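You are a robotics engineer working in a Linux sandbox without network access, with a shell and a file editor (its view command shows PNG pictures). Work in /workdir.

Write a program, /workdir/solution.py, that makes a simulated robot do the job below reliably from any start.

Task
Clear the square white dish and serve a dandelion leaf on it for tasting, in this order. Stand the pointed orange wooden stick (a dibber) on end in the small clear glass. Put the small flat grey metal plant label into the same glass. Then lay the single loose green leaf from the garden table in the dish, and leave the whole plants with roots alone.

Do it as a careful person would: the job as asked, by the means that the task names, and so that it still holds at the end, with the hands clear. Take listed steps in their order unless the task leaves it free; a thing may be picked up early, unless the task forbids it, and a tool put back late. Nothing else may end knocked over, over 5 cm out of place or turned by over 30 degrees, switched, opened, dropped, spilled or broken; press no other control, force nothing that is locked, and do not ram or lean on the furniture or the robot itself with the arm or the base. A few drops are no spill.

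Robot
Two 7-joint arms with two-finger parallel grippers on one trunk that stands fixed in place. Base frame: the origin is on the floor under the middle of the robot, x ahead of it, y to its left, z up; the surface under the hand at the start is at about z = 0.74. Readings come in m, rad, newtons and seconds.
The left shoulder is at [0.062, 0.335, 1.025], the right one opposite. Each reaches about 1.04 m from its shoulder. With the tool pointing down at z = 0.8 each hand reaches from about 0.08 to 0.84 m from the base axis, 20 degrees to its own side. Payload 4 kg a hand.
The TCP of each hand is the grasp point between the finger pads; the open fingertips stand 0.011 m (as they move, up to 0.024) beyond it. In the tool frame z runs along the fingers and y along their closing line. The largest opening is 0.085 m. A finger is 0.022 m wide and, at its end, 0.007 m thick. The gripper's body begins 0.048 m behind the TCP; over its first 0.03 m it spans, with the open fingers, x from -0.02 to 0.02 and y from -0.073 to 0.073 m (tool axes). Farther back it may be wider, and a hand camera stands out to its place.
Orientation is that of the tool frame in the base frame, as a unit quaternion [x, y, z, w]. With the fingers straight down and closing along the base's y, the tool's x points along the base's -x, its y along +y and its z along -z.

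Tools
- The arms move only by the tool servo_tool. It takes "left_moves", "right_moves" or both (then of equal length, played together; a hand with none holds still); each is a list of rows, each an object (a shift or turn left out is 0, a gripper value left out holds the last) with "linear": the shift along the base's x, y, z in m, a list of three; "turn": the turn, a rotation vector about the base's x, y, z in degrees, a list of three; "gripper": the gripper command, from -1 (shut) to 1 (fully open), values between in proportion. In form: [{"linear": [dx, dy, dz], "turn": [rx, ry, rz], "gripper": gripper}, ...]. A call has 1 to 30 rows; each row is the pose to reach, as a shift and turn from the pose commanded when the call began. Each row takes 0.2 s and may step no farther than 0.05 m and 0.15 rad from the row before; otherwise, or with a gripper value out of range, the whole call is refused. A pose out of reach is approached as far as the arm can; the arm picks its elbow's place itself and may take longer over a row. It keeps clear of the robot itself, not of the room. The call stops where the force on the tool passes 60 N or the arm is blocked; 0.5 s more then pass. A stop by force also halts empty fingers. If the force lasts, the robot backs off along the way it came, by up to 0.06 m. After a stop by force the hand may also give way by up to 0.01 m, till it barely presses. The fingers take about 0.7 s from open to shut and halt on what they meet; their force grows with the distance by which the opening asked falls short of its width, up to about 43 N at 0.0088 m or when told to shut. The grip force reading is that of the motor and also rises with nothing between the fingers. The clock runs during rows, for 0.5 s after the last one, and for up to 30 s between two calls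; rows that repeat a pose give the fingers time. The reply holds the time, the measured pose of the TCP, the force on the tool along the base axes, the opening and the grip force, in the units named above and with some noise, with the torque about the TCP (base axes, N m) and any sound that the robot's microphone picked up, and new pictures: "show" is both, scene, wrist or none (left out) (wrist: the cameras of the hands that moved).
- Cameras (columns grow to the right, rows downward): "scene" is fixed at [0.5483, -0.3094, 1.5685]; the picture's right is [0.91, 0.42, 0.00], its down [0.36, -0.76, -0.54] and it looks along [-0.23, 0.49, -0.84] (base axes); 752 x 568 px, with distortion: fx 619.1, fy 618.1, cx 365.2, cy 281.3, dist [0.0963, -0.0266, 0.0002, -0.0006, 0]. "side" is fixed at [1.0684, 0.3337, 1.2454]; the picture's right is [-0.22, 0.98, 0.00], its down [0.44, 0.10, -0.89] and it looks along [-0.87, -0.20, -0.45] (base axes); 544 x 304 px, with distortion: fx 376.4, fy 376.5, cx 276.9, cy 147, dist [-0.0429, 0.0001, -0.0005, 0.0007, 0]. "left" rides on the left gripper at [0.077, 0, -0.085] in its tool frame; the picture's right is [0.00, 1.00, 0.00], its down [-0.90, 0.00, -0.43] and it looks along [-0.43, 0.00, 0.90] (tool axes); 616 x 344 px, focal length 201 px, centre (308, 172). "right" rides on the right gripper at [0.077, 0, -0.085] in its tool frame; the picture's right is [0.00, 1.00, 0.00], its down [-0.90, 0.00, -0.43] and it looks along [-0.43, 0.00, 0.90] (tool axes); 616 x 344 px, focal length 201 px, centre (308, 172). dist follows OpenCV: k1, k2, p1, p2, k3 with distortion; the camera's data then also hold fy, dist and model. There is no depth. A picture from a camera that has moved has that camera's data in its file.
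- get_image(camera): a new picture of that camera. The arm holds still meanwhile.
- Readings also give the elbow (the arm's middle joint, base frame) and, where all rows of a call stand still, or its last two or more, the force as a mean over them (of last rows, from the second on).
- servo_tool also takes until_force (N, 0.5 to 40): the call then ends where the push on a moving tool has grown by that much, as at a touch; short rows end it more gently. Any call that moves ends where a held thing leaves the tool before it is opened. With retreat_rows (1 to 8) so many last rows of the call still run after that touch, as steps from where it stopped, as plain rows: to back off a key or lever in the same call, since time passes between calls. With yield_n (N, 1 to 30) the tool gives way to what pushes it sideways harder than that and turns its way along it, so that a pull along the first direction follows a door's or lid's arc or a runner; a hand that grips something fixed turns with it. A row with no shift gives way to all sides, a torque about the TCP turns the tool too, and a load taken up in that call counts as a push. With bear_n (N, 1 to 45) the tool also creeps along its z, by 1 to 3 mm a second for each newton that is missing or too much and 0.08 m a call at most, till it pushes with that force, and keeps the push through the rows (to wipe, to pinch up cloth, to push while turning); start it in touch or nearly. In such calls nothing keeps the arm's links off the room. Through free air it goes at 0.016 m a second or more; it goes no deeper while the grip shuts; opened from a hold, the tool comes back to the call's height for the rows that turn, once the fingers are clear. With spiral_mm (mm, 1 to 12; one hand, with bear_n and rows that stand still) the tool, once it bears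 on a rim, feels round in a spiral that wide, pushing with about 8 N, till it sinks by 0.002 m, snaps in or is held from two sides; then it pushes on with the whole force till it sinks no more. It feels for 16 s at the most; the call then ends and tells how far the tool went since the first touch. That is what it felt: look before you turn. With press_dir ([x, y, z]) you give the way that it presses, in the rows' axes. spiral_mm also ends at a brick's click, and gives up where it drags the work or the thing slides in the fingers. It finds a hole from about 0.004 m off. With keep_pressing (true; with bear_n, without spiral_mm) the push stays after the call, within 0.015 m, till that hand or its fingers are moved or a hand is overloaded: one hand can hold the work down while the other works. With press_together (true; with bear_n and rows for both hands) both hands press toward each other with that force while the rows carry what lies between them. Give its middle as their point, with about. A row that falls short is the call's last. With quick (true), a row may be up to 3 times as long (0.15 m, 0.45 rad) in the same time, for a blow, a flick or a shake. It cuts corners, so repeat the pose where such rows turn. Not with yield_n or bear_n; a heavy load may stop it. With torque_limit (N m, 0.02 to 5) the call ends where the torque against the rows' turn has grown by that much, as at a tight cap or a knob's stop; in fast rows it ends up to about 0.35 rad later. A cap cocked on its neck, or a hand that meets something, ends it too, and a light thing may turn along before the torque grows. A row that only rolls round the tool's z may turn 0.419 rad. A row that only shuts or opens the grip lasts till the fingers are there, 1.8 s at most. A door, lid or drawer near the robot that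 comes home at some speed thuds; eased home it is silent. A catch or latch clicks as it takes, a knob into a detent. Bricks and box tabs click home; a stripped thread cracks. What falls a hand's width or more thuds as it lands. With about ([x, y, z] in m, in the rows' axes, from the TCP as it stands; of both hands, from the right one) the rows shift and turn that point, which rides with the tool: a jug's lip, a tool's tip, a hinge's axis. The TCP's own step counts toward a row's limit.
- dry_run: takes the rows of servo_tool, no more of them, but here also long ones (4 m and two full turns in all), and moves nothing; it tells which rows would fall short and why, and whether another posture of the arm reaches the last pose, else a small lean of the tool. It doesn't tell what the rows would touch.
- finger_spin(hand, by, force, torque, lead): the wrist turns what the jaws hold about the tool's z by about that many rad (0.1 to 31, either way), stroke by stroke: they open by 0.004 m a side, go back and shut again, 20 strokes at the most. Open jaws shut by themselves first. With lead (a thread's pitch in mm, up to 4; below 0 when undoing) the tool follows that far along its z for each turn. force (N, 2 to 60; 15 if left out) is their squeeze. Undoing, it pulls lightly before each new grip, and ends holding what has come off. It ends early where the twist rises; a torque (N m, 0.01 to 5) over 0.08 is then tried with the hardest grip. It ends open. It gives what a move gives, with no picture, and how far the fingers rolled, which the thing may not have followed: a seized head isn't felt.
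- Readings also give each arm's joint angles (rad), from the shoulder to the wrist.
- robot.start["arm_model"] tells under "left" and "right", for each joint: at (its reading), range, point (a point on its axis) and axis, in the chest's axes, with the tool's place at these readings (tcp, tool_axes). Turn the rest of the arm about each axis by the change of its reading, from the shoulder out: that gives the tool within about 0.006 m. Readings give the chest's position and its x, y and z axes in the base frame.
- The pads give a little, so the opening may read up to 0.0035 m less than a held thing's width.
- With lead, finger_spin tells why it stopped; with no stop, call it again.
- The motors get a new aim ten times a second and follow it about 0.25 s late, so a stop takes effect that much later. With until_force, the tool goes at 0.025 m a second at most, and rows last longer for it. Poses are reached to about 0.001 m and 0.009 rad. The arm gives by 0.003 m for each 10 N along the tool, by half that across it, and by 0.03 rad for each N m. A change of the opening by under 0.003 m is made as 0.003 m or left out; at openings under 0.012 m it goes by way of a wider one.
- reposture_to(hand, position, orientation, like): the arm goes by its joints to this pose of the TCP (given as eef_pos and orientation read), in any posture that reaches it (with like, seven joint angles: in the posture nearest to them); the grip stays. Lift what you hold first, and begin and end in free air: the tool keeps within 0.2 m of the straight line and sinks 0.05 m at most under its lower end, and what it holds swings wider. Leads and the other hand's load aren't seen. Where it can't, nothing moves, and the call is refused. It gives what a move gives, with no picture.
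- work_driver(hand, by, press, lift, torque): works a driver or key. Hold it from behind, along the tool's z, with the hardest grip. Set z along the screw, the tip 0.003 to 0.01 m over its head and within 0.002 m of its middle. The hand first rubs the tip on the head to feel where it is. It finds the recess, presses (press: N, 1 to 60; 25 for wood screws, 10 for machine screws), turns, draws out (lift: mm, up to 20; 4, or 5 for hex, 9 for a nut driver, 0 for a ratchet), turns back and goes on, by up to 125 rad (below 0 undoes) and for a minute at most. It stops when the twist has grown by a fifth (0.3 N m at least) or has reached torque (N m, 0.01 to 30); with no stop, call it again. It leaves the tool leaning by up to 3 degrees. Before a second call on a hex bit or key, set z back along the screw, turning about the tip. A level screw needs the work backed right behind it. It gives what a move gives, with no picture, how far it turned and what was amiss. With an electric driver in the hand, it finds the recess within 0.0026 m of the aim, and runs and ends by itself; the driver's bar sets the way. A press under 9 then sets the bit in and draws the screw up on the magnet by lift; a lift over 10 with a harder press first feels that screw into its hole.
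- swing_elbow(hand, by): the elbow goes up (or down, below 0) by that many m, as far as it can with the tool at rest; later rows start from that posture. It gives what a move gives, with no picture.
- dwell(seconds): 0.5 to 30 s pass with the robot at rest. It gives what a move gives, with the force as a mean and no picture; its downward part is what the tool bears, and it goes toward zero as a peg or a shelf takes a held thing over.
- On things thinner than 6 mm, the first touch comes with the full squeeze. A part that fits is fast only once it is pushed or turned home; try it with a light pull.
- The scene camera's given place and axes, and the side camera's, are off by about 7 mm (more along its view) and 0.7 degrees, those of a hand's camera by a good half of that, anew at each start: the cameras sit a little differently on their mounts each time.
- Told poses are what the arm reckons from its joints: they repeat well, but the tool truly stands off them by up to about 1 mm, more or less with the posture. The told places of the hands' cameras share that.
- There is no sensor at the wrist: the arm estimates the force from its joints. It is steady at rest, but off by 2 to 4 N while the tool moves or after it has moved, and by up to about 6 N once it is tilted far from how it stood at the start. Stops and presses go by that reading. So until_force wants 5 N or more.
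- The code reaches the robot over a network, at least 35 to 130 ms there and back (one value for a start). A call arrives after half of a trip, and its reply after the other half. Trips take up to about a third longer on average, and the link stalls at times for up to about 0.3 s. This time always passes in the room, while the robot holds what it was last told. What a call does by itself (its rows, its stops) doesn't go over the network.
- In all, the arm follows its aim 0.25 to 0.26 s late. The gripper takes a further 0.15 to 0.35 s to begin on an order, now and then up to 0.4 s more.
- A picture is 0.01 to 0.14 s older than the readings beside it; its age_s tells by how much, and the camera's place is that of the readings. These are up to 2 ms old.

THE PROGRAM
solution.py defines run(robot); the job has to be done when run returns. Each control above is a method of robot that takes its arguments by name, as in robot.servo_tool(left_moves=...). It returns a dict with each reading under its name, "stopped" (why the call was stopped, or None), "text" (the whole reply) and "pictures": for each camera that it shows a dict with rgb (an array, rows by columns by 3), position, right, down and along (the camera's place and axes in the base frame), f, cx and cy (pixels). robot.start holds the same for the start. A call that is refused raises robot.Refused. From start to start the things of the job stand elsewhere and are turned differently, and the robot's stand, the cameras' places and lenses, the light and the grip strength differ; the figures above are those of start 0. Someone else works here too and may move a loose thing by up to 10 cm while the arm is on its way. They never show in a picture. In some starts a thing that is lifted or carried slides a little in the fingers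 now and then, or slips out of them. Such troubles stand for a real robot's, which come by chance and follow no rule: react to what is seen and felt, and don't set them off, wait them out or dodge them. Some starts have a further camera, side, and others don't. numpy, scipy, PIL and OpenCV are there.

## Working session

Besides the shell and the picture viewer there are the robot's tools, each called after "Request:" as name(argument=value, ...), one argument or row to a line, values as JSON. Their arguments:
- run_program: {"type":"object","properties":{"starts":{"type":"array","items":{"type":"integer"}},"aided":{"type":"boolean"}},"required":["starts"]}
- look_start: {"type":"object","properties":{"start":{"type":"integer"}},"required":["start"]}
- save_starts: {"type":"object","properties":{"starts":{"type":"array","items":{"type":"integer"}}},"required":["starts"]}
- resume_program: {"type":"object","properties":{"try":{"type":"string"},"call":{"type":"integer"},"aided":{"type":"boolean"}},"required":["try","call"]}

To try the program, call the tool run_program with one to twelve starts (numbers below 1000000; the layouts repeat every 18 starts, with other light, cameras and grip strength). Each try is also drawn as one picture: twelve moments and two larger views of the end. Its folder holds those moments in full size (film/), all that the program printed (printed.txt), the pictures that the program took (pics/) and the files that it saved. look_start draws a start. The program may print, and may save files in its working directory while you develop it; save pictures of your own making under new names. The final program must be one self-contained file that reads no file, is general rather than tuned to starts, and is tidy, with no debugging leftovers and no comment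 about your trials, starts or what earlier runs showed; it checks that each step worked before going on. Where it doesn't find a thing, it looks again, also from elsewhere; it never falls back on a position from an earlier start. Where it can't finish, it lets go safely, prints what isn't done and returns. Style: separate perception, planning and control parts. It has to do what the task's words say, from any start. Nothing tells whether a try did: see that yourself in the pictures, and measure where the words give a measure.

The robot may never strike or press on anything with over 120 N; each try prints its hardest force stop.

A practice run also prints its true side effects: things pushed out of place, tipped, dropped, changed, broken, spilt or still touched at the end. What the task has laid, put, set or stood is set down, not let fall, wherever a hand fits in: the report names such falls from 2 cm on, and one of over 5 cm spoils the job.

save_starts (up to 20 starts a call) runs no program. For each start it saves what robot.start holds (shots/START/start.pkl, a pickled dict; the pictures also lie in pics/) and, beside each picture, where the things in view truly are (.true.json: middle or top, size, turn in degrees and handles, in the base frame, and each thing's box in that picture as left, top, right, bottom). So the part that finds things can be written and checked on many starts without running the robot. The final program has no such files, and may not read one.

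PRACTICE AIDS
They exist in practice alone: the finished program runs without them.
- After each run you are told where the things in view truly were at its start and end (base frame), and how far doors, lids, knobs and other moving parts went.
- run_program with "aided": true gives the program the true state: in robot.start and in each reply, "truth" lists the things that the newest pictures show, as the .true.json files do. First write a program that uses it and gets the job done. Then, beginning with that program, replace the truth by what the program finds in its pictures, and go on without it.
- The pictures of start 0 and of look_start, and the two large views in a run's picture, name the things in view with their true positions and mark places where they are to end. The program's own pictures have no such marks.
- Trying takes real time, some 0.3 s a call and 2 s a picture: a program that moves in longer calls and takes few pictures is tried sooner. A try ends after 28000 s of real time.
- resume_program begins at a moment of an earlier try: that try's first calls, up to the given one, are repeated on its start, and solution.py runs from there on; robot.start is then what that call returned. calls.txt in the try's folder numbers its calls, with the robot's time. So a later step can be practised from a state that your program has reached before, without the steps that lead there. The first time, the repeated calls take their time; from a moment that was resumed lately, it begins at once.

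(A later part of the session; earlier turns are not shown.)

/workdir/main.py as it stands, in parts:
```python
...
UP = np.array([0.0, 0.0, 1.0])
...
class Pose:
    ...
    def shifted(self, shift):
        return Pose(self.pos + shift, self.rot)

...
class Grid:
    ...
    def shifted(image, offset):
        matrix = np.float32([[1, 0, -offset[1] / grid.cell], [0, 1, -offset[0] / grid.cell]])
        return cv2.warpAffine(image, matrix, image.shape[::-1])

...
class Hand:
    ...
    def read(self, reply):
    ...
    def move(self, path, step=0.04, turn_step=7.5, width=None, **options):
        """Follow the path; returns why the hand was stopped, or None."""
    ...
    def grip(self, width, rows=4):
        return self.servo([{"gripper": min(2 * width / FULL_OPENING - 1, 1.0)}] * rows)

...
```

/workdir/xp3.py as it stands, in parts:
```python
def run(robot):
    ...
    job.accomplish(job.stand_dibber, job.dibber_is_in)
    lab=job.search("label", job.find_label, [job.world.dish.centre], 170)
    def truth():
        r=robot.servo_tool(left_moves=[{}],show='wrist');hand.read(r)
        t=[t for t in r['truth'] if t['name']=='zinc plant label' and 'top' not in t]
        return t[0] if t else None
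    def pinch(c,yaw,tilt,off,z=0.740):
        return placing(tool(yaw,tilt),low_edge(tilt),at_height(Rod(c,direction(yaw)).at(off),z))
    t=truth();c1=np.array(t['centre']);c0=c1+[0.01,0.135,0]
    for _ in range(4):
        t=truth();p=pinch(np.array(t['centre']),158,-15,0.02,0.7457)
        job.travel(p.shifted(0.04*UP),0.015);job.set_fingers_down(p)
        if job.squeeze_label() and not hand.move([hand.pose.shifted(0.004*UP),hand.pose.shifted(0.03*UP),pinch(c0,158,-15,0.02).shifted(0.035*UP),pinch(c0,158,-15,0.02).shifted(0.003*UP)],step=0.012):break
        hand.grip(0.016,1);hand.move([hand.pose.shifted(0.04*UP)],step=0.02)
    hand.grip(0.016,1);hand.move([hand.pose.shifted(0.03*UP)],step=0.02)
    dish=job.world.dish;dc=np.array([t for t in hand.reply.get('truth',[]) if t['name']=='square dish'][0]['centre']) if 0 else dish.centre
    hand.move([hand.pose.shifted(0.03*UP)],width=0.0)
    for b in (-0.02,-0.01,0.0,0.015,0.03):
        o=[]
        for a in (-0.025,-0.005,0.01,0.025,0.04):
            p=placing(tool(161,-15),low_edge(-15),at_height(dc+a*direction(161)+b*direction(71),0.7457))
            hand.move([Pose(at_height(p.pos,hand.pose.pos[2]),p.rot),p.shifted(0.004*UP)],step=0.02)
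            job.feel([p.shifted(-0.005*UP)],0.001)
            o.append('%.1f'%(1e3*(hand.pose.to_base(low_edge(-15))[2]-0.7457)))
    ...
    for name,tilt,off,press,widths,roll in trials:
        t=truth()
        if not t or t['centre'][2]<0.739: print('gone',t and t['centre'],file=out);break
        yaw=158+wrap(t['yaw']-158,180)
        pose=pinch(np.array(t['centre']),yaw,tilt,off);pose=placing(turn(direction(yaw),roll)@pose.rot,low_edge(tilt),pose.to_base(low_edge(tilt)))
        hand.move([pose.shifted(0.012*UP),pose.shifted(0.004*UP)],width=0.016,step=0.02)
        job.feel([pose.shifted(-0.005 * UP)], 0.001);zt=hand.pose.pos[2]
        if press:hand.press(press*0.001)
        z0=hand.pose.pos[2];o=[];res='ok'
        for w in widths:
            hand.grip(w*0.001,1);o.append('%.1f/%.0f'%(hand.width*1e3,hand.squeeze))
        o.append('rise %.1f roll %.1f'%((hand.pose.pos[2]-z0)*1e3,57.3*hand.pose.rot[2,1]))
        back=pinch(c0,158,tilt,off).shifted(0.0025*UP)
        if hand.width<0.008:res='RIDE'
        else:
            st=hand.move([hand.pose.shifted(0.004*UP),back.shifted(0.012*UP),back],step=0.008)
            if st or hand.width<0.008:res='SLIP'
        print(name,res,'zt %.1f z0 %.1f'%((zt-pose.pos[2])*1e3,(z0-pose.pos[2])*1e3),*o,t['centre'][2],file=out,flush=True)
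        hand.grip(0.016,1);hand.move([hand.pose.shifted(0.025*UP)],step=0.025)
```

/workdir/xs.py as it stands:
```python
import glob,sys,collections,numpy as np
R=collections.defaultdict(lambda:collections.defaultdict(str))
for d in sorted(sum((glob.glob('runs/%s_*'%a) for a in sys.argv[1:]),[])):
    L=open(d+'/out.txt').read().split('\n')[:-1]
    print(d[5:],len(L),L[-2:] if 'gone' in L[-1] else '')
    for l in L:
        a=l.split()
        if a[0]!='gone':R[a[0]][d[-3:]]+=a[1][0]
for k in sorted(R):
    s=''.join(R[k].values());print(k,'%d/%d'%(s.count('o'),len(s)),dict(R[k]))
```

```bash
cd /workdir; python xs.py 034; grep -hv " ok " runs/034_*/out.txt | cut -c1-80; grep -h " ok " runs/034_*/out.txt | head -5
```

```text
034_start111 32 ['roll-3 RIDE zt 0.9 z0 0.9 5.7/0 rise -0.3 roll -3.1 0.741', 'gone [0.749, 0.369, 0.001]']
034_start113 13 ['roll-1.5 SLIP zt 0.7 z0 0.6 9.2/20 rise 0.0 roll -1.6 0.741', 'gone [0.305, 0.371, 0.001]']
roll-1.5 1/8 {'111': 'SRRRS', '113': 'SoS'}
roll-3 0/8 {'111': 'RRRRRR', '113': 'RR'}
roll0 6/8 {'111': 'oooRoo', '113': 'So'}
roll1.5 1/9 {'111': 'RRRRRoR', '113': 'RS'}
roll3 0/10 {'111': 'RRRRRRR', '113': 'RRR'}
roll1.5 RIDE zt 0.5 z0 0.4 0.8/2 rise 1.0 roll 1.6 0.741
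roll-3 RIDE zt 0.8 z0 0.7 6.1/0 rise 0.4 roll -2.9 0.741
roll-3 RIDE zt 0.9 z0 0.8 5.7/1 rise 0.4 roll -3.0 0.741
roll3 RIDE zt 0.9 z0 0.8 5.7/0 rise 0.2 roll 2.9 0.741
roll3 RIDE zt 0.7 z0 0.7 6.1/0 rise 0.2 roll 2.9 0.741
roll3 RIDE zt 0.8 z0 0.7 6.1/0 rise 0.2 roll 3.0 0.741
roll-3 RIDE zt 0.8 z0 0.7 0.0/17 rise 0.4 roll -3.1 0.741
roll3 RIDE zt 0.6 z0 0.5 6.1/0 rise 1.2 roll 3.2 0.741
roll1.5 RIDE zt 0.5 z0 0.4 4.8/0 rise 1.3 roll 1.5 0.741
roll3 RIDE zt 0.9 z0 0.7 6.3/2 rise 0.2 roll 3.0 0.741
roll-1.5 SLIP zt 0.5 z0 0.5 8.8/24 rise -0.2 roll -1.3 0.741
roll1.5 RIDE zt 0.5 z0 0.4 5.7/0 rise 1.2 roll 1.5 0.741
roll0 RIDE zt 0.1 z0 0.1 0.0/21 rise 1.1 roll -0.2 0.741
roll1.5 RIDE zt 0.4 z0 0.3 6.1/0 rise 1.1 roll 1.7 0.741
roll-1.5 RIDE zt 0.6 z0 0.6 0.4/4 rise 0.8 roll -1.4 0.741
roll-1.5 RIDE zt 0.5 z0 0.5 5.7/0 rise 0.6 roll -1.2 0.741
roll-3 RIDE zt 0.8 z0 0.8 6.1/0 rise 0.2 roll -3.1 0.741
roll1.5 RIDE zt 0.5 z0 0.4 6.1/0 rise 1.3 roll 1.8 0.741
roll-1.5 RIDE zt 0.5 z0 0.4 6.3/0 rise 0.8 roll -1.5 0.741
roll3 RIDE zt 1.0 z0 0.9 6.3/0 rise 0.1 roll 3.1 0.741
roll3 RIDE zt 0.7 z0 0.7 6.3/0 rise 0.2 roll 3.1 0.741
roll-1.5 SLIP zt 0.5 z0 0.4 9.2/28 rise -0.1 roll -1.1 0.741
roll-3 RIDE zt 0.6 z0 0.6 5.3/0 rise 0.3 roll -3.1 0.741
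roll1.5 RIDE zt 0.5 z0 0.5 4.4/15 rise 1.1 roll 1.4 0.741
roll-3 RIDE zt 0.9 z0 0.9 5.7/0 rise -0.3 roll -3.1 0.741
gone [0.749, 0.369, 0.001]
roll-3 RIDE zt 1.0 z0 0.8 0.0/16 rise 0.3 roll -3.0 0.741
roll1.5 RIDE zt 0.5 z0 0.6 6.0/0 rise 1.0 roll 1.5 0.741
roll-1.5 SLIP zt 0.5 z0 0.5 9.2/21 rise -0.2 roll -1.4 0.741
roll3 RIDE zt 0.9 z0 0.9 5.2/0 rise 0.8 roll 3.0 0.741
roll3 RIDE zt 1.0 z0 0.9 6.9/0 rise 0.3 roll 3.1 0.741
roll0 SLIP zt 0.3 z0 0.3 9.7/22 rise 0.0 roll 0.0 0.741
roll-3 RIDE zt 1.0 z0 1.0 6.9/0 rise 0.5 roll -3.1 0.741
roll1.5 SLIP zt 0.8 z0 0.7 9.2/22 rise -0.3 roll 1.5 0.741
roll3 RIDE zt 0.9 z0 0.9 5.6/0 rise 0.5 roll 2.9 0.741
roll-1.5 SLIP zt 0.7 z0 0.6 9.2/20 rise 0.0 roll -1.6 0.741
gone [0.305, 0.371, 0.001]
roll0 ok zt -0.0 z0 -0.0 9.7/31 rise 0.0 roll -0.1 0.741
roll0 ok zt 0.2 z0 0.2 9.7/29 rise 0.0 roll -0.1 0.741
roll0 ok zt -0.0 z0 -0.0 9.7/31 rise 0.3 roll 0.0 0.741
roll0 ok zt 0.3 z0 0.3 9.7/30 rise -0.1 roll -0.1 0.741
roll1.5 ok zt 0.4 z0 0.3 9.7/28 rise -0.1 roll 1.1 0.741
```

```bash
cd /workdir; python - <<'EOF'
s=open('xp3.py').read()
a=s.index("    dish=job.world.dish");b=s.index("    trials=")
s=s[:a]+s[b:]
s=s.replace("c0=c1+[0.01,0.135,0]","c0=c1+[-0.02,0.15,0]")
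s=s.replace("z0=hand.pose.pos[2];o=[]","z0=hand.pose.pos[2];o=['fz %.0f'%hand.reply['left_contact_force'][2]]")
s=s.replace("hand.move([hand.pose.shifted(0.004*UP),back.shifted(0.012*UP),back],step=0.008)","hand.move([hand.pose.shifted((0.004+0.001*press)*UP),back.shifted((0.012+0.001*press)*UP)],step=0.008) or hand.move([back],step=0.008)")
s=s.replace("hand.grip(0.016,1);hand.move([hand.pose.shifted(0.025*UP)],step=0.025)","hand.move([hand.pose.shifted((0 if res=='ok' else 0.012)*UP)]);hand.grip(0.016,1);hand.move([hand.pose.shifted(0.025*UP)],step=0.025)")
open('xp4.py','w').write(s)
EOF
(cat main.py xp4.py; cat <<'EOF'
TRIALS=[(f't{t}_p{p}',t,0.002,p,(4,),r) for r in (-1.5,1.5) for t,p in ((-20,1),(-20,4),(-20,8),(-35,1),(-48,1),(-48,5),(20,1),(35,5))]*3
EOF
) > solution.py; python -c "import solution"
```

```text
(no output)
```

Request:
run_program(
  starts=[117,112],
  aided=true,
)

```text
start 117: the program ran to its end; ended at 271 s after 168 calls; force stops 0; side effects: plant label on the floor; plant label was dropped, not set down; picture: runs/035_start117/film.png
truly, at the start (base frame, m): wooden dibber middle [0.48, 0.113, 0.76], turned 161.0 degrees; small glass top [0.312, 0.121, 0.749], turned -59.0 degrees; zinc plant label middle [0.514, 0.121, 0.747], turned -22.0 degrees; dandelion leaf middle [0.47, -0.171, 0.741], its own corners [[0.418, -0.118, 0.741], [0.481, -0.215, 0.743], [0.514, -0.204, 0.743], [0.423, -0.114, 0.741]], 100% lying open; dish top [0.527, 0.141, 0.746], turned 71.0 degrees; twine spool middle [0.506, 0.036, 0.778], turned 90.0 degrees; twine end middle [0.552, 0.032, 0.752]; short twine middle [0.591, -0.023, 0.741]; square dish middle [0.527, 0.141, 0.749], turned 71.0 degrees; small glass middle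 [0.312, 0.121, 0.769], turned -59.0 degrees; twine coil middle [0.592, 0.064, 0.742]; cigarette stub middle [0.661, 0.046, 0.76], turned 98.0 degrees; cigarette stub middle [0.668, 0.036, 0.753], turned 170.0 degrees; cigarette stub middle [0.675, 0.048, 0.76], turned 78.0 degrees; wooden salad bowl middle [0.715, 0.46, 0.795], turned 90.0 degrees; cigarette stub middle [0.674, 0.047, 0.753], turned -174.0 degrees
truly, at the end (base frame, m): wooden dibber middle [0.295, 0.115, 0.813], turned -166.0 degrees; small glass top [0.312, 0.121, 0.749], turned -59.0 degrees; zinc plant label middle [0.385, -0.006, 0.001], turned -39.0 degrees; dandelion leaf middle [0.47, -0.171, 0.741], its own corners [[0.418, -0.118, 0.741], [0.481, -0.215, 0.743], [0.514, -0.204, 0.743], [0.423, -0.114, 0.741]], 100% lying open; dish top [0.528, 0.142, 0.746], turned 71.0 degrees; square dish middle [0.528, 0.142, 0.749], turned 71.0 degrees; twine spool middle [0.506, 0.036, 0.778], turned 90.0 degrees; small glass middle [0.312, 0.121, 0.769], turned -59.0 degrees; twine coil middle [0.592, 0.064, 0.742]; twine end middle [0.552, 0.032, 0.752]; cigarette stub middle [0.672, 0.069, 0.753], turned -178.0 degrees; cigarette stub middle [0.667, 0.058, 0.753], turned 174.0 degrees; cigarette stub middle [0.661, 0.046, 0.76], turned 98.0 degrees; ashtray middle [0.67, 0.052, 0.753], turned 90.0 degrees; wooden salad bowl middle [0.715, 0.46, 0.795], turned 90.0 degrees; cigarette stub middle [0.675, 0.048, 0.76], turned 78.0 degrees
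a move was cut short: stopped in row 5 (left hand): the held thing left the tool; the commanded pose is now the measured one
the dibber is no longer where it was
the dibber is no longer where it was

start 112: the program ran to its end; ended at 147 s after 89 calls; force stops 0; side effects: plant label on the floor; picture: runs/035_start112/film.png
truly, at the start (base frame, m): wooden dibber middle [0.48, 0.162, 0.76], turned 161.0 degrees; small glass top [0.313, 0.055, 0.749], turned 9.0 degrees; zinc plant label middle [0.515, 0.171, 0.747], turned -22.0 degrees; dandelion leaf middle [0.47, -0.121, 0.741], its own corners [[0.418, -0.068, 0.741], [0.481, -0.165, 0.743], [0.514, -0.154, 0.743], [0.423, -0.064, 0.741]], 100% lying open; dish top [0.528, 0.191, 0.746], turned 71.0 degrees; twine spool middle [0.506, 0.086, 0.778], turned 90.0 degrees; short twine middle [0.591, 0.027, 0.741]; twine end middle [0.552, 0.082, 0.752]; chopping board middle [0.714, -0.161, 0.744], turned -48.0 degrees; cigarette stub middle [0.661, 0.096, 0.76], turned 98.0 degrees; square dish middle [0.527, 0.191, 0.749], turned 71.0 degrees; cigarette stub middle [0.668, 0.086, 0.753], turned 170.0 degrees; twine coil middle [0.592, 0.114, 0.742]; cigarette stub middle [0.675, 0.098, 0.76], turned 78.0 degrees; cigarette stub middle [0.674, 0.097, 0.753], turned -174.0 degrees; cigarette stub middle [0.667, 0.108, 0.753], turned 174.0 degrees
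truly, at the end (base frame, m): wooden dibber middle [0.294, 0.06, 0.812], turned 164.0 degrees; small glass top [0.313, 0.055, 0.749], turned 9.0 degrees; zinc plant label middle [1.864, 1.116, 0.001], turned -106.0 degrees; dandelion leaf middle [0.47, -0.121, 0.741], its own corners [[0.418, -0.068, 0.741], [0.481, -0.165, 0.743], [0.514, -0.154, 0.743], [0.423, -0.064, 0.741]], 100% lying open; dish top [0.528, 0.191, 0.746], turned 71.0 degrees; square dish middle [0.528, 0.191, 0.749], turned 71.0 degrees; twine spool middle [0.506, 0.086, 0.778], turned 90.0 degrees; twine coil middle [0.592, 0.114, 0.742]; twine end middle [0.552, 0.082, 0.752]; cigarette stub middle [0.672, 0.119, 0.753], turned -178.0 degrees; cigarette stub middle [0.667, 0.108, 0.753], turned 174.0 degrees; cigarette stub middle [0.661, 0.096, 0.76], turned 98.0 degrees; ashtray middle [0.67, 0.102, 0.753], turned 90.0 degrees; cigarette stub middle [0.675, 0.098, 0.76], turned 78.0 degrees; cigarette stub middle [0.674, 0.097, 0.753], turned -174.0 degrees; wooden salad bowl middle [0.715, 0.51, 0.795], turned 90.0 degrees
```

```bash
cd /workdir; python xs.py 035; sort runs/035_*/out.txt | awk 'NR%3==0' | cut -c1-80
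```

```text
035_start112 3 ['t-20_p1 SLIP zt 0.4 z0 0.3 fz 4 9.2/18 rise -0.1 roll -1.5 0.741', 'gone [1.864, 1.116, 0.001]']
035_start117 3 ['t20_p1 SLIP zt 0.5 z0 0.5 fz 3 9.3/23 rise -0.1 roll 1.1 0.741', 'gone [0.385, -0.006, 0.001]']
t-20_p1 0/1 {'112': 'S'}
t-20_p4 0/1 {'117': 'S'}
t-35_p1 0/1 {'112': 'S'}
t20_p1 0/1 {'117': 'S'}
t-20_p1 SLIP zt 0.4 z0 0.3 fz 4 9.2/18 rise -0.1 roll -1.5 0.741
t20_p1 SLIP zt 0.5 z0 0.5 fz 3 9.3/23 rise -0.1 roll 1.1 0.741
```

```bash
cd /workdir; ls; wc -l src/*.py; cat mk.sh; cat src/d_control.py
```

```text
cal.pkl
chk.py
dl.py
ed.py
exp1.py
exp10.py
exp11.py
exp2.py
exp3.py
exp4.py
exp5.py
exp6.py
exp7.py
exp8.py
exp9.py
expc.py
explib.py
gl.pkl
gl.py
grid.py
gs.py
hv.py
lib0.py
lm.py
m.png
m2.png
main.py
mk.sh
mont.py
o.sh
pics
pr.sh
runs
shots
solution.py
src
src_bak1
start0
summ.py
t1.py
t10.py
t11.py
t2.py
t3.py
t4.py
t5.py
t6.py
t7.py
t8.py
t9.pkl
t9.py
v
xp1.py
xp2.py
xp3.py
xp4.py
xs.py
zoom.py
  120 src/a1_geom.py
   84 src/a2_things.py
  159 src/b1_camera.py
  380 src/b2_detect.py
  290 src/c_plan.py
   81 src/d_control.py
  437 src/e_job.py
   35 src/survey1.py
   84 src/z_dev.py
 1670 total
cd /workdir; cat src/[a-e]*.py > main.py; cat main.py src/z_dev.py > solution.py; python -c "import solution"; python chk.py

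# ======================================================================================
# Control
# ======================================================================================

FIRM_HOLD = 9.5   # newtons


class Hand:
    """One arm: moves it along poses and keeps its newest readings."""

    def __init__(self, robot, side):
        self.robot, self.side = robot, side
        self.read(robot.start)

    def read(self, reply):
        self.reply = reply
        self.pose = Pose(np.array(reply[self.side + "_eef_pos"], float),
                         Rotation.from_quat(reply[self.side + "_orientation"]).as_matrix())
        self.width = reply[self.side + "_width"]
        self.squeeze = reply[self.side + "_grip_force"]
        self.joints = reply[self.side + "_joint angles"]
        self.heading = self.pose.heading(near=180 - math.degrees(self.joints[6]))

    def rows(self, poses):
        return [{"linear": (p.pos - self.pose.pos).tolist(),
                 "turn": Rotation.from_matrix(p.rot @ self.pose.rot.T).as_rotvec(degrees=True).tolist()}
                for p in poses]

    def servo(self, rows, **options):
        self.read(self.robot.servo_tool(**{self.side + "_moves": rows}, **options))
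        return self.reply["stopped"]

    def reaches(self, path):
        rows = self.rows(interpolate([self.pose] + path, self.heading, 0.5, 45))
        return "fall short" not in self.robot.dry_run(**{self.side + "_moves": rows})["text"]

    def move(self, path, step=0.04, turn_step=7.5, width=None, **options):
        """Follow the path; returns why the hand was stopped, or None."""
        poses = interpolate([self.pose] + path, self.heading, step, turn_step)
        poses.append(poses[-1])
        for first in range(0, len(poses), 22):
            rows = self.rows(poses[first:first + 22])
            if width is not None:
                rows[0]["gripper"] = 2 * width / FULL_OPENING - 1
            stopped = self.servo(rows, **options)
            if stopped:
                return stopped
        return None

    def grip(self, width, rows=4):
        return self.servo([{"gripper": min(2 * width / FULL_OPENING - 1, 1.0)}] * rows)

    def clamp(self, widths=(0.0,)):
        """Close to the first width that gives a firm hold; fingers that stall early are eased and shut again."""
        for width in widths:
            self.grip(width)
            if self.squeeze > FIRM_HOLD or self.width < width + 0.0003:
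                return
        self.grip(self.width + 0.004)
        self.grip(widths[-1])

    def press(self, depth):
        self.servo([{"linear": [0.0, 0.0, -depth]}] * 2)

    def picture(self):
        self.servo([{}], show="wrist")
        return self.reply["pictures"][self.side]

    def reposture(self, pose, joints):
        self.read(self.robot.reposture_to(hand=self.side, position=pose.pos.tolist(), like=joints,
                                          orientation=Rotation.from_matrix(pose.rot).as_quat().tolist()))

    def swing_aside(self, shoulder, goal):
        """Swing the arm about its shoulder, which leaves the wrist as it is."""
        sweep = yaw_of(goal - shoulder) - yaw_of(self.pose.pos - shoulder)
        start = self.pose
        poses = [Pose(start.pos + t * (goal - start.pos), turn(UP, t * sweep) @ start.rot)
                 for t in np.linspace(0, 1, 21)[1:]]
        self.servo(self.rows(poses))
```

```bash
cd /workdir; cat src/e_job.py
```

```text
# ======================================================================================
# The job
# ======================================================================================

RIGHT_SHOULDER, RIGHT_REST = np.array([0.062, -0.335, 1.025]), np.array([0.27, -0.58, 1.08])
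EASY_POSTURE = [0.4, 0.1, 0.0, 1.7, 0.0, 1.3, -0.3]
SURVEY = [(75, -10, (0.45, -0.17, 1.06)), (130, -15, (0.42, 0.00, 1.02)), (180, 15, (0.55, 0.12, 1.09)),
          (180, -8, (0.43, 0.25, 1.05)), (230, -20, (0.53, 0.42, 1.07)), (285, -10, (0.52, 0.28, 1.03))]
SWEEP = [(x, y) for x, ys in ((0.38, (-0.25, -0.05, 0.15, 0.35)), (0.56, (0.4, 0.2, 0.0, -0.2))) for y in ys]
LABEL_HELD = 0.0085   # the least opening at which the label is still between the fingers
ATTEMPTS = 6


class Setback(Exception):
    """A step did not work out; the job looks again and goes on from what it sees."""


@dataclass
class Load:
    """What the hand carries."""
    points: np.ndarray   # in the tool frame
    source: Pose         # where it was taken
    least_width: float   # the fingers are empty when they read less


class Job:
    def __init__(self, robot):
        self.robot = robot
        self.hand = Hand(robot, "left")
        self.calibration = Calibration(np.zeros(3), np.zeros(3), np.ones(3))
        self.world = World([])
        self.load = None
        self.last_view = None
        self.seen = {}   # where each thing was last seen
        self.lean = 180.0           # the way in which the dibber is stood to lean
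        self.glass_views = []       # of the glass with the dibber alone in it
        self.label_is_out = True    # as far as is known
        self.leaf_laid = False

    # ---- Getting about ----

    def body(self, width=None):
        points = hand_points(round(max(width or 0, self.hand.width), 3))
        return np.vstack([points, self.load.points]) if self.load else points

    def carry_out(self, path, **options):
        stopped = self.hand.move(path, **options)
        if stopped:
            raise Setback("a move was cut short: " + stopped)

    def feel(self, path, step=0.003):
        """Go slowly along the path; True if the hand touched something on the way."""
        stopped = self.hand.move(path, step=step, until_force=5)
        if stopped and "force" not in stopped:
            raise Setback("a move was cut short: " + stopped)
        return bool(stopped)

    def travel(self, goal, width=None, then=()):
        """Take a clear route to the pose, if the arm can also go on through `then`; tells whether it did."""
        hand = self.hand
        for path in itertools.islice(routes(self.world, hand.pose, hand.heading, goal, self.body(width)), 0, 4, 3):
            if hand.reaches(path + list(then)):
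                self.carry_out(path, width=width)
                return True
        return False

    def approach(self, plans, what, width=None):
        """Travel to the first pose of the best plan whose poses are all in reach."""
        for poses in itertools.islice(plans, 25):
            if self.travel(poses[0], width, poses[1:]):
                return poses
        raise Setback("there is no clear way to " + what)

    def set_fingers_down(self, pose):
        self.carry_out([pose.shifted(0.02 * UP), pose.shifted(0.005 * UP)], step=0.02)
        self.feel([pose.shifted(-0.005 * UP)], 0.001)
        self.hand.press(0.001)

    def take_up(self, points, least_width):
        self.load = Load(points, self.hand.pose, least_width)
        self.check_load()

    def check_load(self):
        if self.hand.width < self.load.least_width:
            raise Setback("the fingers are empty")

    def release(self, width):
        self.load = None
        self.hand.grip(width)

    def let_go(self):
        """Put back what the hand may still hold, and rise clear."""
        hand, load = self.hand, self.load
        if load and hand.width > load.least_width:
            with contextlib.suppress(Setback):
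                if not hand.pose.near(load.source, 0.03, 5):
                    self.travel(load.source.shifted(0.03 * UP))
                self.feel([Pose(at_height(hand.pose.pos, load.source.pos[2]), hand.pose.rot)])
        self.release(hand.width + 0.008)
        hand.move([hand.pose.shifted(0.04 * UP)], step=0.015)

    # ---- Looking ----

    def view(self):
        picture = self.hand.picture()
        self.last_view = View(picture, self.hand.pose, self.hand.width, self.calibration)
        return self.last_view

    def look_at(self, point, heading=None, distance=0.21, slant=5.0):
        heading = self.hand.heading if heading is None else heading
        width = None if self.load else FULL_OPENING
        if self.load:
            point = point + 0.06 * direction(heading + 90)   # to see past it
        self.approach(([pose] for pose in viewpoints(self.world, point, heading, distance, slant, self.body(width))),
                      "a viewpoint", width)
        return self.view()

    def search(self, name, find, places=(), heading=None, distance=0.22):
        """Look for a thing where it was, at other likely places, then all over; find(view, grid) tells it."""
        last = self.seen.get(name)
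        likely = ([last.centre] if last else []) + list(places)
        for index, place in enumerate(likely + SWEEP):
            point = at_height(place, TABLE)
            try:
                view = self.look_at(point, heading, distance if index < len(likely) else 0.28)
                found = find(view, Grid(point[:2], 0.2, 0.0015))
                if found and flat_distance(found.centre, point) > 0.05:
                    view = self.look_at(at_height(found.centre, TABLE), heading, distance)
                    found = find(view, Grid(found.centre[:2], 0.14, 0.0015))
            except Setback:
                found = None
            if self.load:
                self.check_load()
            if found:
                self.seen[name] = found
                return found
        raise Setback(f"the {name} is nowhere to be seen")

    def close_in(self, name, find, plan, width):
        """Hover over a thing and look again, until the hand is at the start of a grasp that plan() still gives."""
        grasps = plan(self.world, self.seen[name])
        for _ in range(4):
            self.approach(([grasp.hover, grasp.pose] for grasp in grasps), "the " + name, width)
            found = find(self.view(), Grid(self.seen[name].centre[:2], 0.2, 0.0015))
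            if not found:
                break
            self.seen[name] = found
            grasps = plan(self.world, found)
            for grasp in grasps:
                if grasp.hover.near(self.hand.pose, 0.008, 6):
                    return grasp
        raise Setback(f"the {name} is no longer where it was")

    def survey(self):
        """Look over the table, calibrate the camera on it, and find the things."""
        hand, world = self.hand, self.world
        views = [self.view()]
        if abs(hand.joints[0]) > 1.5:   # with its shoulder wound back the arm reaches few poses
            hand.reposture(Pose(at_height(HUB, TABLE + 0.3), tool(180)), EASY_POSTURE)
        for heading, tilt, lens in SURVEY if hand.heading < 180 else SURVEY[::-1]:
            if self.travel(placing(tool(heading, tilt), LENS, lens), FULL_OPENING):
                views.append(self.view())
        self.calibration = calibrate(views, self.calibration)
        world.top = find_table(views)
        world.dish = self.seen["dish"] = find_dish(views)
        world.obstacles = find_obstacles(views, world.top, world.dish)
        if not world.dish:
            self.locate_dish()
        self.seen["dibber"] = find_lying_dibber(views, WORK_AREA, world.dish)
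        self.seen["leaf"] = find_leaf(views, WORK_AREA)
        places = glass_candidates(views, Grid((0.5, 0.15), (0.3, 0.45), 0.0015), world.obstacles, 3)
        self.locate_glass([centre for centre, _ in places], 180)

    # ---- Dish and glass ----

    def locate_dish(self):
        self.world.dish = self.search("dish", lambda view, grid: find_dish([view], grid))
        return self.world.dish

    def track_dish(self, view):
        dish = find_dish([view], Grid(self.world.dish.centre[:2], 0.2, 0.002))
        if dish:
            self.world.dish = self.seen["dish"] = dish
        return dish

    def glass_in(self, view, grid):
        """The glass as the view shows it; a fainter rim will do where it is expected."""
        (centre, score), = glass_candidates([view], grid, self.world.obstacles, 1)
        expected = self.world.glass and flat_distance(centre, self.world.glass.centre) < 0.008
        return Column(centre, GLASS_RADIUS, GLASS_RIM) if score > (0.38 if expected else 0.56) else None

    def locate_glass(self, places=(), heading=None, distance=0.22):
        """Find the glass from above; tells whether it is where it was."""
        world, before = self.world, self.world.glass
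        world.glass = self.search("glass", self.glass_in, places, heading, distance)
        if world.standing:
            world.standing.centre += world.glass.centre - before.centre
        return before and flat_distance(before.centre, world.glass.centre) < 0.004

    def hover_over_glass(self, plan, held):
        """Bring the held thing to the start of a way into the glass, afresh if the glass has moved."""
        world, confirmed = self.world, False
        for _ in range(4):
            poses = self.approach(plan(world, held, self.hand.heading), "the glass")
            glass = self.glass_in(self.view(), Grid(world.glass.centre[:2], 0.14, 0.001))
            self.check_load()
            if confirmed or glass and flat_distance(glass.centre, world.glass.centre) < 0.004:
                return poses
            confirmed = self.locate_glass(distance=0.27)
        raise Setback("the glass does not stay where it is seen")

    def inspect_glass(self):
        """Look at the glass from above and from two sides, and note how the dibber stands in it."""
        world = self.world
        self.locate_glass(heading=self.lean, distance=0.27)
        views = [self.last_view]
        for side in (-45, 45):
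            views.append(self.look_at(world.glass.centre + 0.04 * UP, self.lean + side, 0.22, 25))
        world.standing = find_standing_dibber(views, world.glass)
        return views

    # ---- The dibber ----

    def find_dibber(self, view, grid):
        self.track_dish(view)
        return find_lying_dibber([view], grid, self.world.dish)

    def grasp_dibber(self, plan):
        hand = self.hand
        grasp = self.close_in("dibber", self.find_dibber, plan, DIBBER_OPENING)
        self.carry_out([grasp.pose.backed(0.025)], step=0.015)
        self.feel([grasp.pose])
        hand.clamp()
        held = centred(grasp.thing.into(hand.pose))
        self.take_up(rod_points(held, DIBBER_LENGTH), 0.005)
        if hand.width > 0.021 or not hand.pose.near(grasp.pose, 0.005, 3):
            raise Setback("the fingers do not sit well on the dibber")
        self.carry_out([hand.pose.shifted(0.05 * UP)], step=0.015)
        return grasp, held

    def perch_dibber(self):
        """Move the dibber from where the fingers cannot get at its shaft."""
        grasp, _ = self.grasp_dibber(dibber_holds)
        over, lay = self.approach(dibber_perches(self.world, grasp), "the dish's rim")
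        self.feel([lay])
        self.release(DIBBER_OPENING)
        self.carry_out([over], step=0.015)

    def pick_dibber(self):
        world = self.world
        for _ in range(2):
            last = self.seen.get("dibber")
            dibber = self.search("dibber", self.find_dibber, [world.dish.centre, world.glass.centre],
                                 last and yaw_of(last.axis) % 360)
            if any(self.hand.reaches([grasp.hover, grasp.pose]) for grasp in dibber_grasps(world, dibber)[:12]):
                break
            self.perch_dibber()
        return self.grasp_dibber(dibber_grasps)[1]

    def stand_dibber(self):
        held = self.pick_dibber()
        _, inside, stand, clear = self.hover_over_glass(dibber_stands, held)
        self.lean = stand.heading()
        if self.feel([inside], 0.005):
            raise Setback("the dibber meets something on its way into the glass")
        if not self.feel([stand.shifted(0.01 * UP), stand.shifted(-0.007 * UP)], 0.0015):
            raise Setback("the dibber does not meet the glass's floor")
        self.world.standing = held.out_of(self.hand.pose)
        self.release(0.03)
        self.carry_out([clear], step=0.015)

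    def dibber_is_in(self):
        self.glass_views = self.inspect_glass()
        return bool(self.world.standing)

    # ---- The label ----

    def find_label(self, view, grid):
        world = self.world
        self.track_dish(view)
        return find_lying_label(view, grid, world.top, world.dish, world.obstacles + [world.glass])

    def squeeze_label(self):
        """Close on the label's edges, no harder than it takes to hold it; tells whether they are caught."""
        self.hand.clamp((0.007, 0.002))
        return LABEL_HELD < self.hand.width < 0.012

    def drag_label(self):
        """Draw the label away from what leaves the fingers no room beside it."""
        hand = self.hand
        _, press, goal = self.approach(label_drags(self.world, self.seen["label"]), "the label", 0.0)
        self.set_fingers_down(press)
        self.carry_out([hand.pose.shifted(goal.pos - press.pos - 0.001 * UP)], step=0.004)
        self.carry_out([hand.pose.shifted(0.04 * UP)], step=0.015)

    def perch_label(self):
        """Pinch the flat label by its edges and lay it across the dish's rim."""
        hand, world = self.hand, self.world
        grasp = self.close_in("label", self.find_label, label_pinches, LABEL_OPENING)
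        label, perch = grasp.thing, label_perches(world, grasp.thing)[0]
        self.set_fingers_down(grasp.pose)
        if not self.squeeze_label():
            raise Setback("the fingers do not catch the label's edges")
        self.take_up(rod_points(label.into(hand.pose), LABEL_LENGTH), LABEL_HELD)
        level = Rod(at_height(perch.centre, TABLE + DISH_RIM + 0.005), direction(yaw_of(perch.axis)))
        over = carried(hand.pose, label, level)
        self.carry_out([hand.pose.shifted(0.004 * UP), Pose(at_height(hand.pose.pos, over.pos[2]), hand.pose.rot)],
                       step=0.008)
        if world.dish.outside(label.centre) > 0 or abs(over.heading() - hand.heading) > 30:
            self.carry_out([hand.pose.shifted(0.025 * UP)], step=0.012)
            self.approach([[over.shifted(0.025 * UP), over]], "the dish's rim")
        self.carry_out([over], step=0.012)
        self.release(0.02)
        self.carry_out([hand.pose.shifted(0.04 * UP)], step=0.015)

    def pick_label(self):
        """Take the label by a raised end; a flat one is first laid across the rim."""
        hand, world = self.hand, self.world
        for _ in range(5):
            self.label_is_out = False
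            label = self.search("label", self.find_label, [world.dish.centre, world.glass.centre], 170)
            self.label_is_out = True
            flat = abs(elevation_of(label.axis)) < 8
            if not flat and label_grasps(world, label):
                break
            if flat and label_pinches(world, label):
                self.perch_label()
            else:
                self.drag_label()
        grasp = self.close_in("label", self.find_label, label_grasps, 0.02)
        self.carry_out([grasp.pose.backed(0.02)], step=0.015)
        self.feel([grasp.pose])
        if not self.squeeze_label():
            raise Setback("the fingers miss the label's raised end")
        held = centred(grasp.thing.into(hand.pose))
        self.take_up(rod_points(held, LABEL_LENGTH), LABEL_HELD)
        self.carry_out([hand.pose.shifted(0.04 * UP)], step=0.012)
        self.check_load()
        return held

    def put_label(self):
        if not self.world.standing:
            raise Setback("the dibber is not seen standing in the glass")
        over, drop = self.hover_over_glass(label_drops, self.pick_label())
        if self.feel([drop], 0.004) and not self.hand.pose.near(drop, 0.015, 5):
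            raise Setback("the label meets something on its way into the glass")
        self.label_is_out = False
        self.release(LABEL_OPENING)
        self.carry_out([over], step=0.012)

    def label_is_in(self):
        """The label shows in the glass; edge on it shows faintly, which will do if it lies nowhere else."""
        world = self.world
        views = self.inspect_glass()
        clarity = label_in_glass(views, self.glass_views, world.glass)
        if not world.standing or clarity < (0.3 if self.label_is_out else 0.1):
            return False
        return clarity > 0.3 or not self.find_label(views[0], Grid(world.glass.centre[:2], 0.2, 0.0015))

    # ---- The leaf ----

    def find_leaf(self, view, grid):
        return find_leaf([view], grid)

    def pick_leaf(self):
        hand = self.hand
        self.search("leaf", self.find_leaf, [self.world.dish.centre], 150, 0.25)
        grasp = self.close_in("leaf", self.find_leaf, leaf_grasps, LEAF_OPENING)
        self.set_fingers_down(grasp.pose)
        hand.clamp()
        self.take_up(np.linspace([0, 0, FINGER_TIP], [0.1, 0, 0.07], 12), 0.0003)
        self.carry_out([hand.pose.shifted(0.07 * UP)], step=0.012)
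        self.check_leaf()

    def check_leaf(self):
        if not leaf_in_fingers(self.view()):
            self.load = None
            raise Setback("the leaf is not in the fingers")

    def lay_leaf(self):
        hand, world = self.hand, self.world
        self.leaf_laid = False
        self.pick_leaf()
        for _ in range(4):
            over, lay = self.approach(leaf_lays(world, hand.heading), "the dish")
            self.check_leaf()
            planned = world.dish
            dish = self.track_dish(self.last_view) or self.locate_dish()
            if flat_distance(dish.centre, planned.centre) < 0.005 and hand.pose.near(over, 0.005, 3):
                break
        else:
            raise Setback("the dish does not stay where it is seen")
        self.carry_out([lay.shifted(0.012 * UP)], step=0.012)
        self.feel([lay])
        self.seen["leaf"], self.leaf_laid = None, True
        self.release(0.02)
        self.carry_out([over], step=0.012)

    def leaf_is_in(self):
        dish = self.locate_dish()
        return self.leaf_laid and leaf_in_dish(self.last_view, dish)

    # ---- The whole ----

    def attempt(self, action):
        """Run an action; after a setback, let go safely and return None."""
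        try:
            return action()
        except (Setback, self.robot.Refused) as setback:
            print(setback)
            self.let_go()
            return None

    def accomplish(self, step, check):
        for _ in range(ATTEMPTS):
            self.attempt(step)
            if self.attempt(check):
                return True
        return False

    def run(self):
        steps = [("stand the dibber in the glass", self.stand_dibber, self.dibber_is_in),
                 ("put the label into the glass", self.put_label, self.label_is_in),
                 ("lay the leaf in the dish", self.lay_leaf, self.leaf_is_in)]
        Hand(self.robot, "right").swing_aside(RIGHT_SHOULDER, RIGHT_REST)
        done = 0
        if self.accomplish(self.survey, lambda: self.world.glass):
            while done < len(steps) and self.accomplish(*steps[done][1:]):
                done += 1
        self.hand.move([Pose(at_height(self.hand.pose.pos, TABLE + 0.25), self.hand.pose.rot)])
        print("Not done: " + "; ".join(name for name, _, _ in steps[done:]) if steps[done:] else "The job is done.")


def run(robot):
    Job(robot).run()
```

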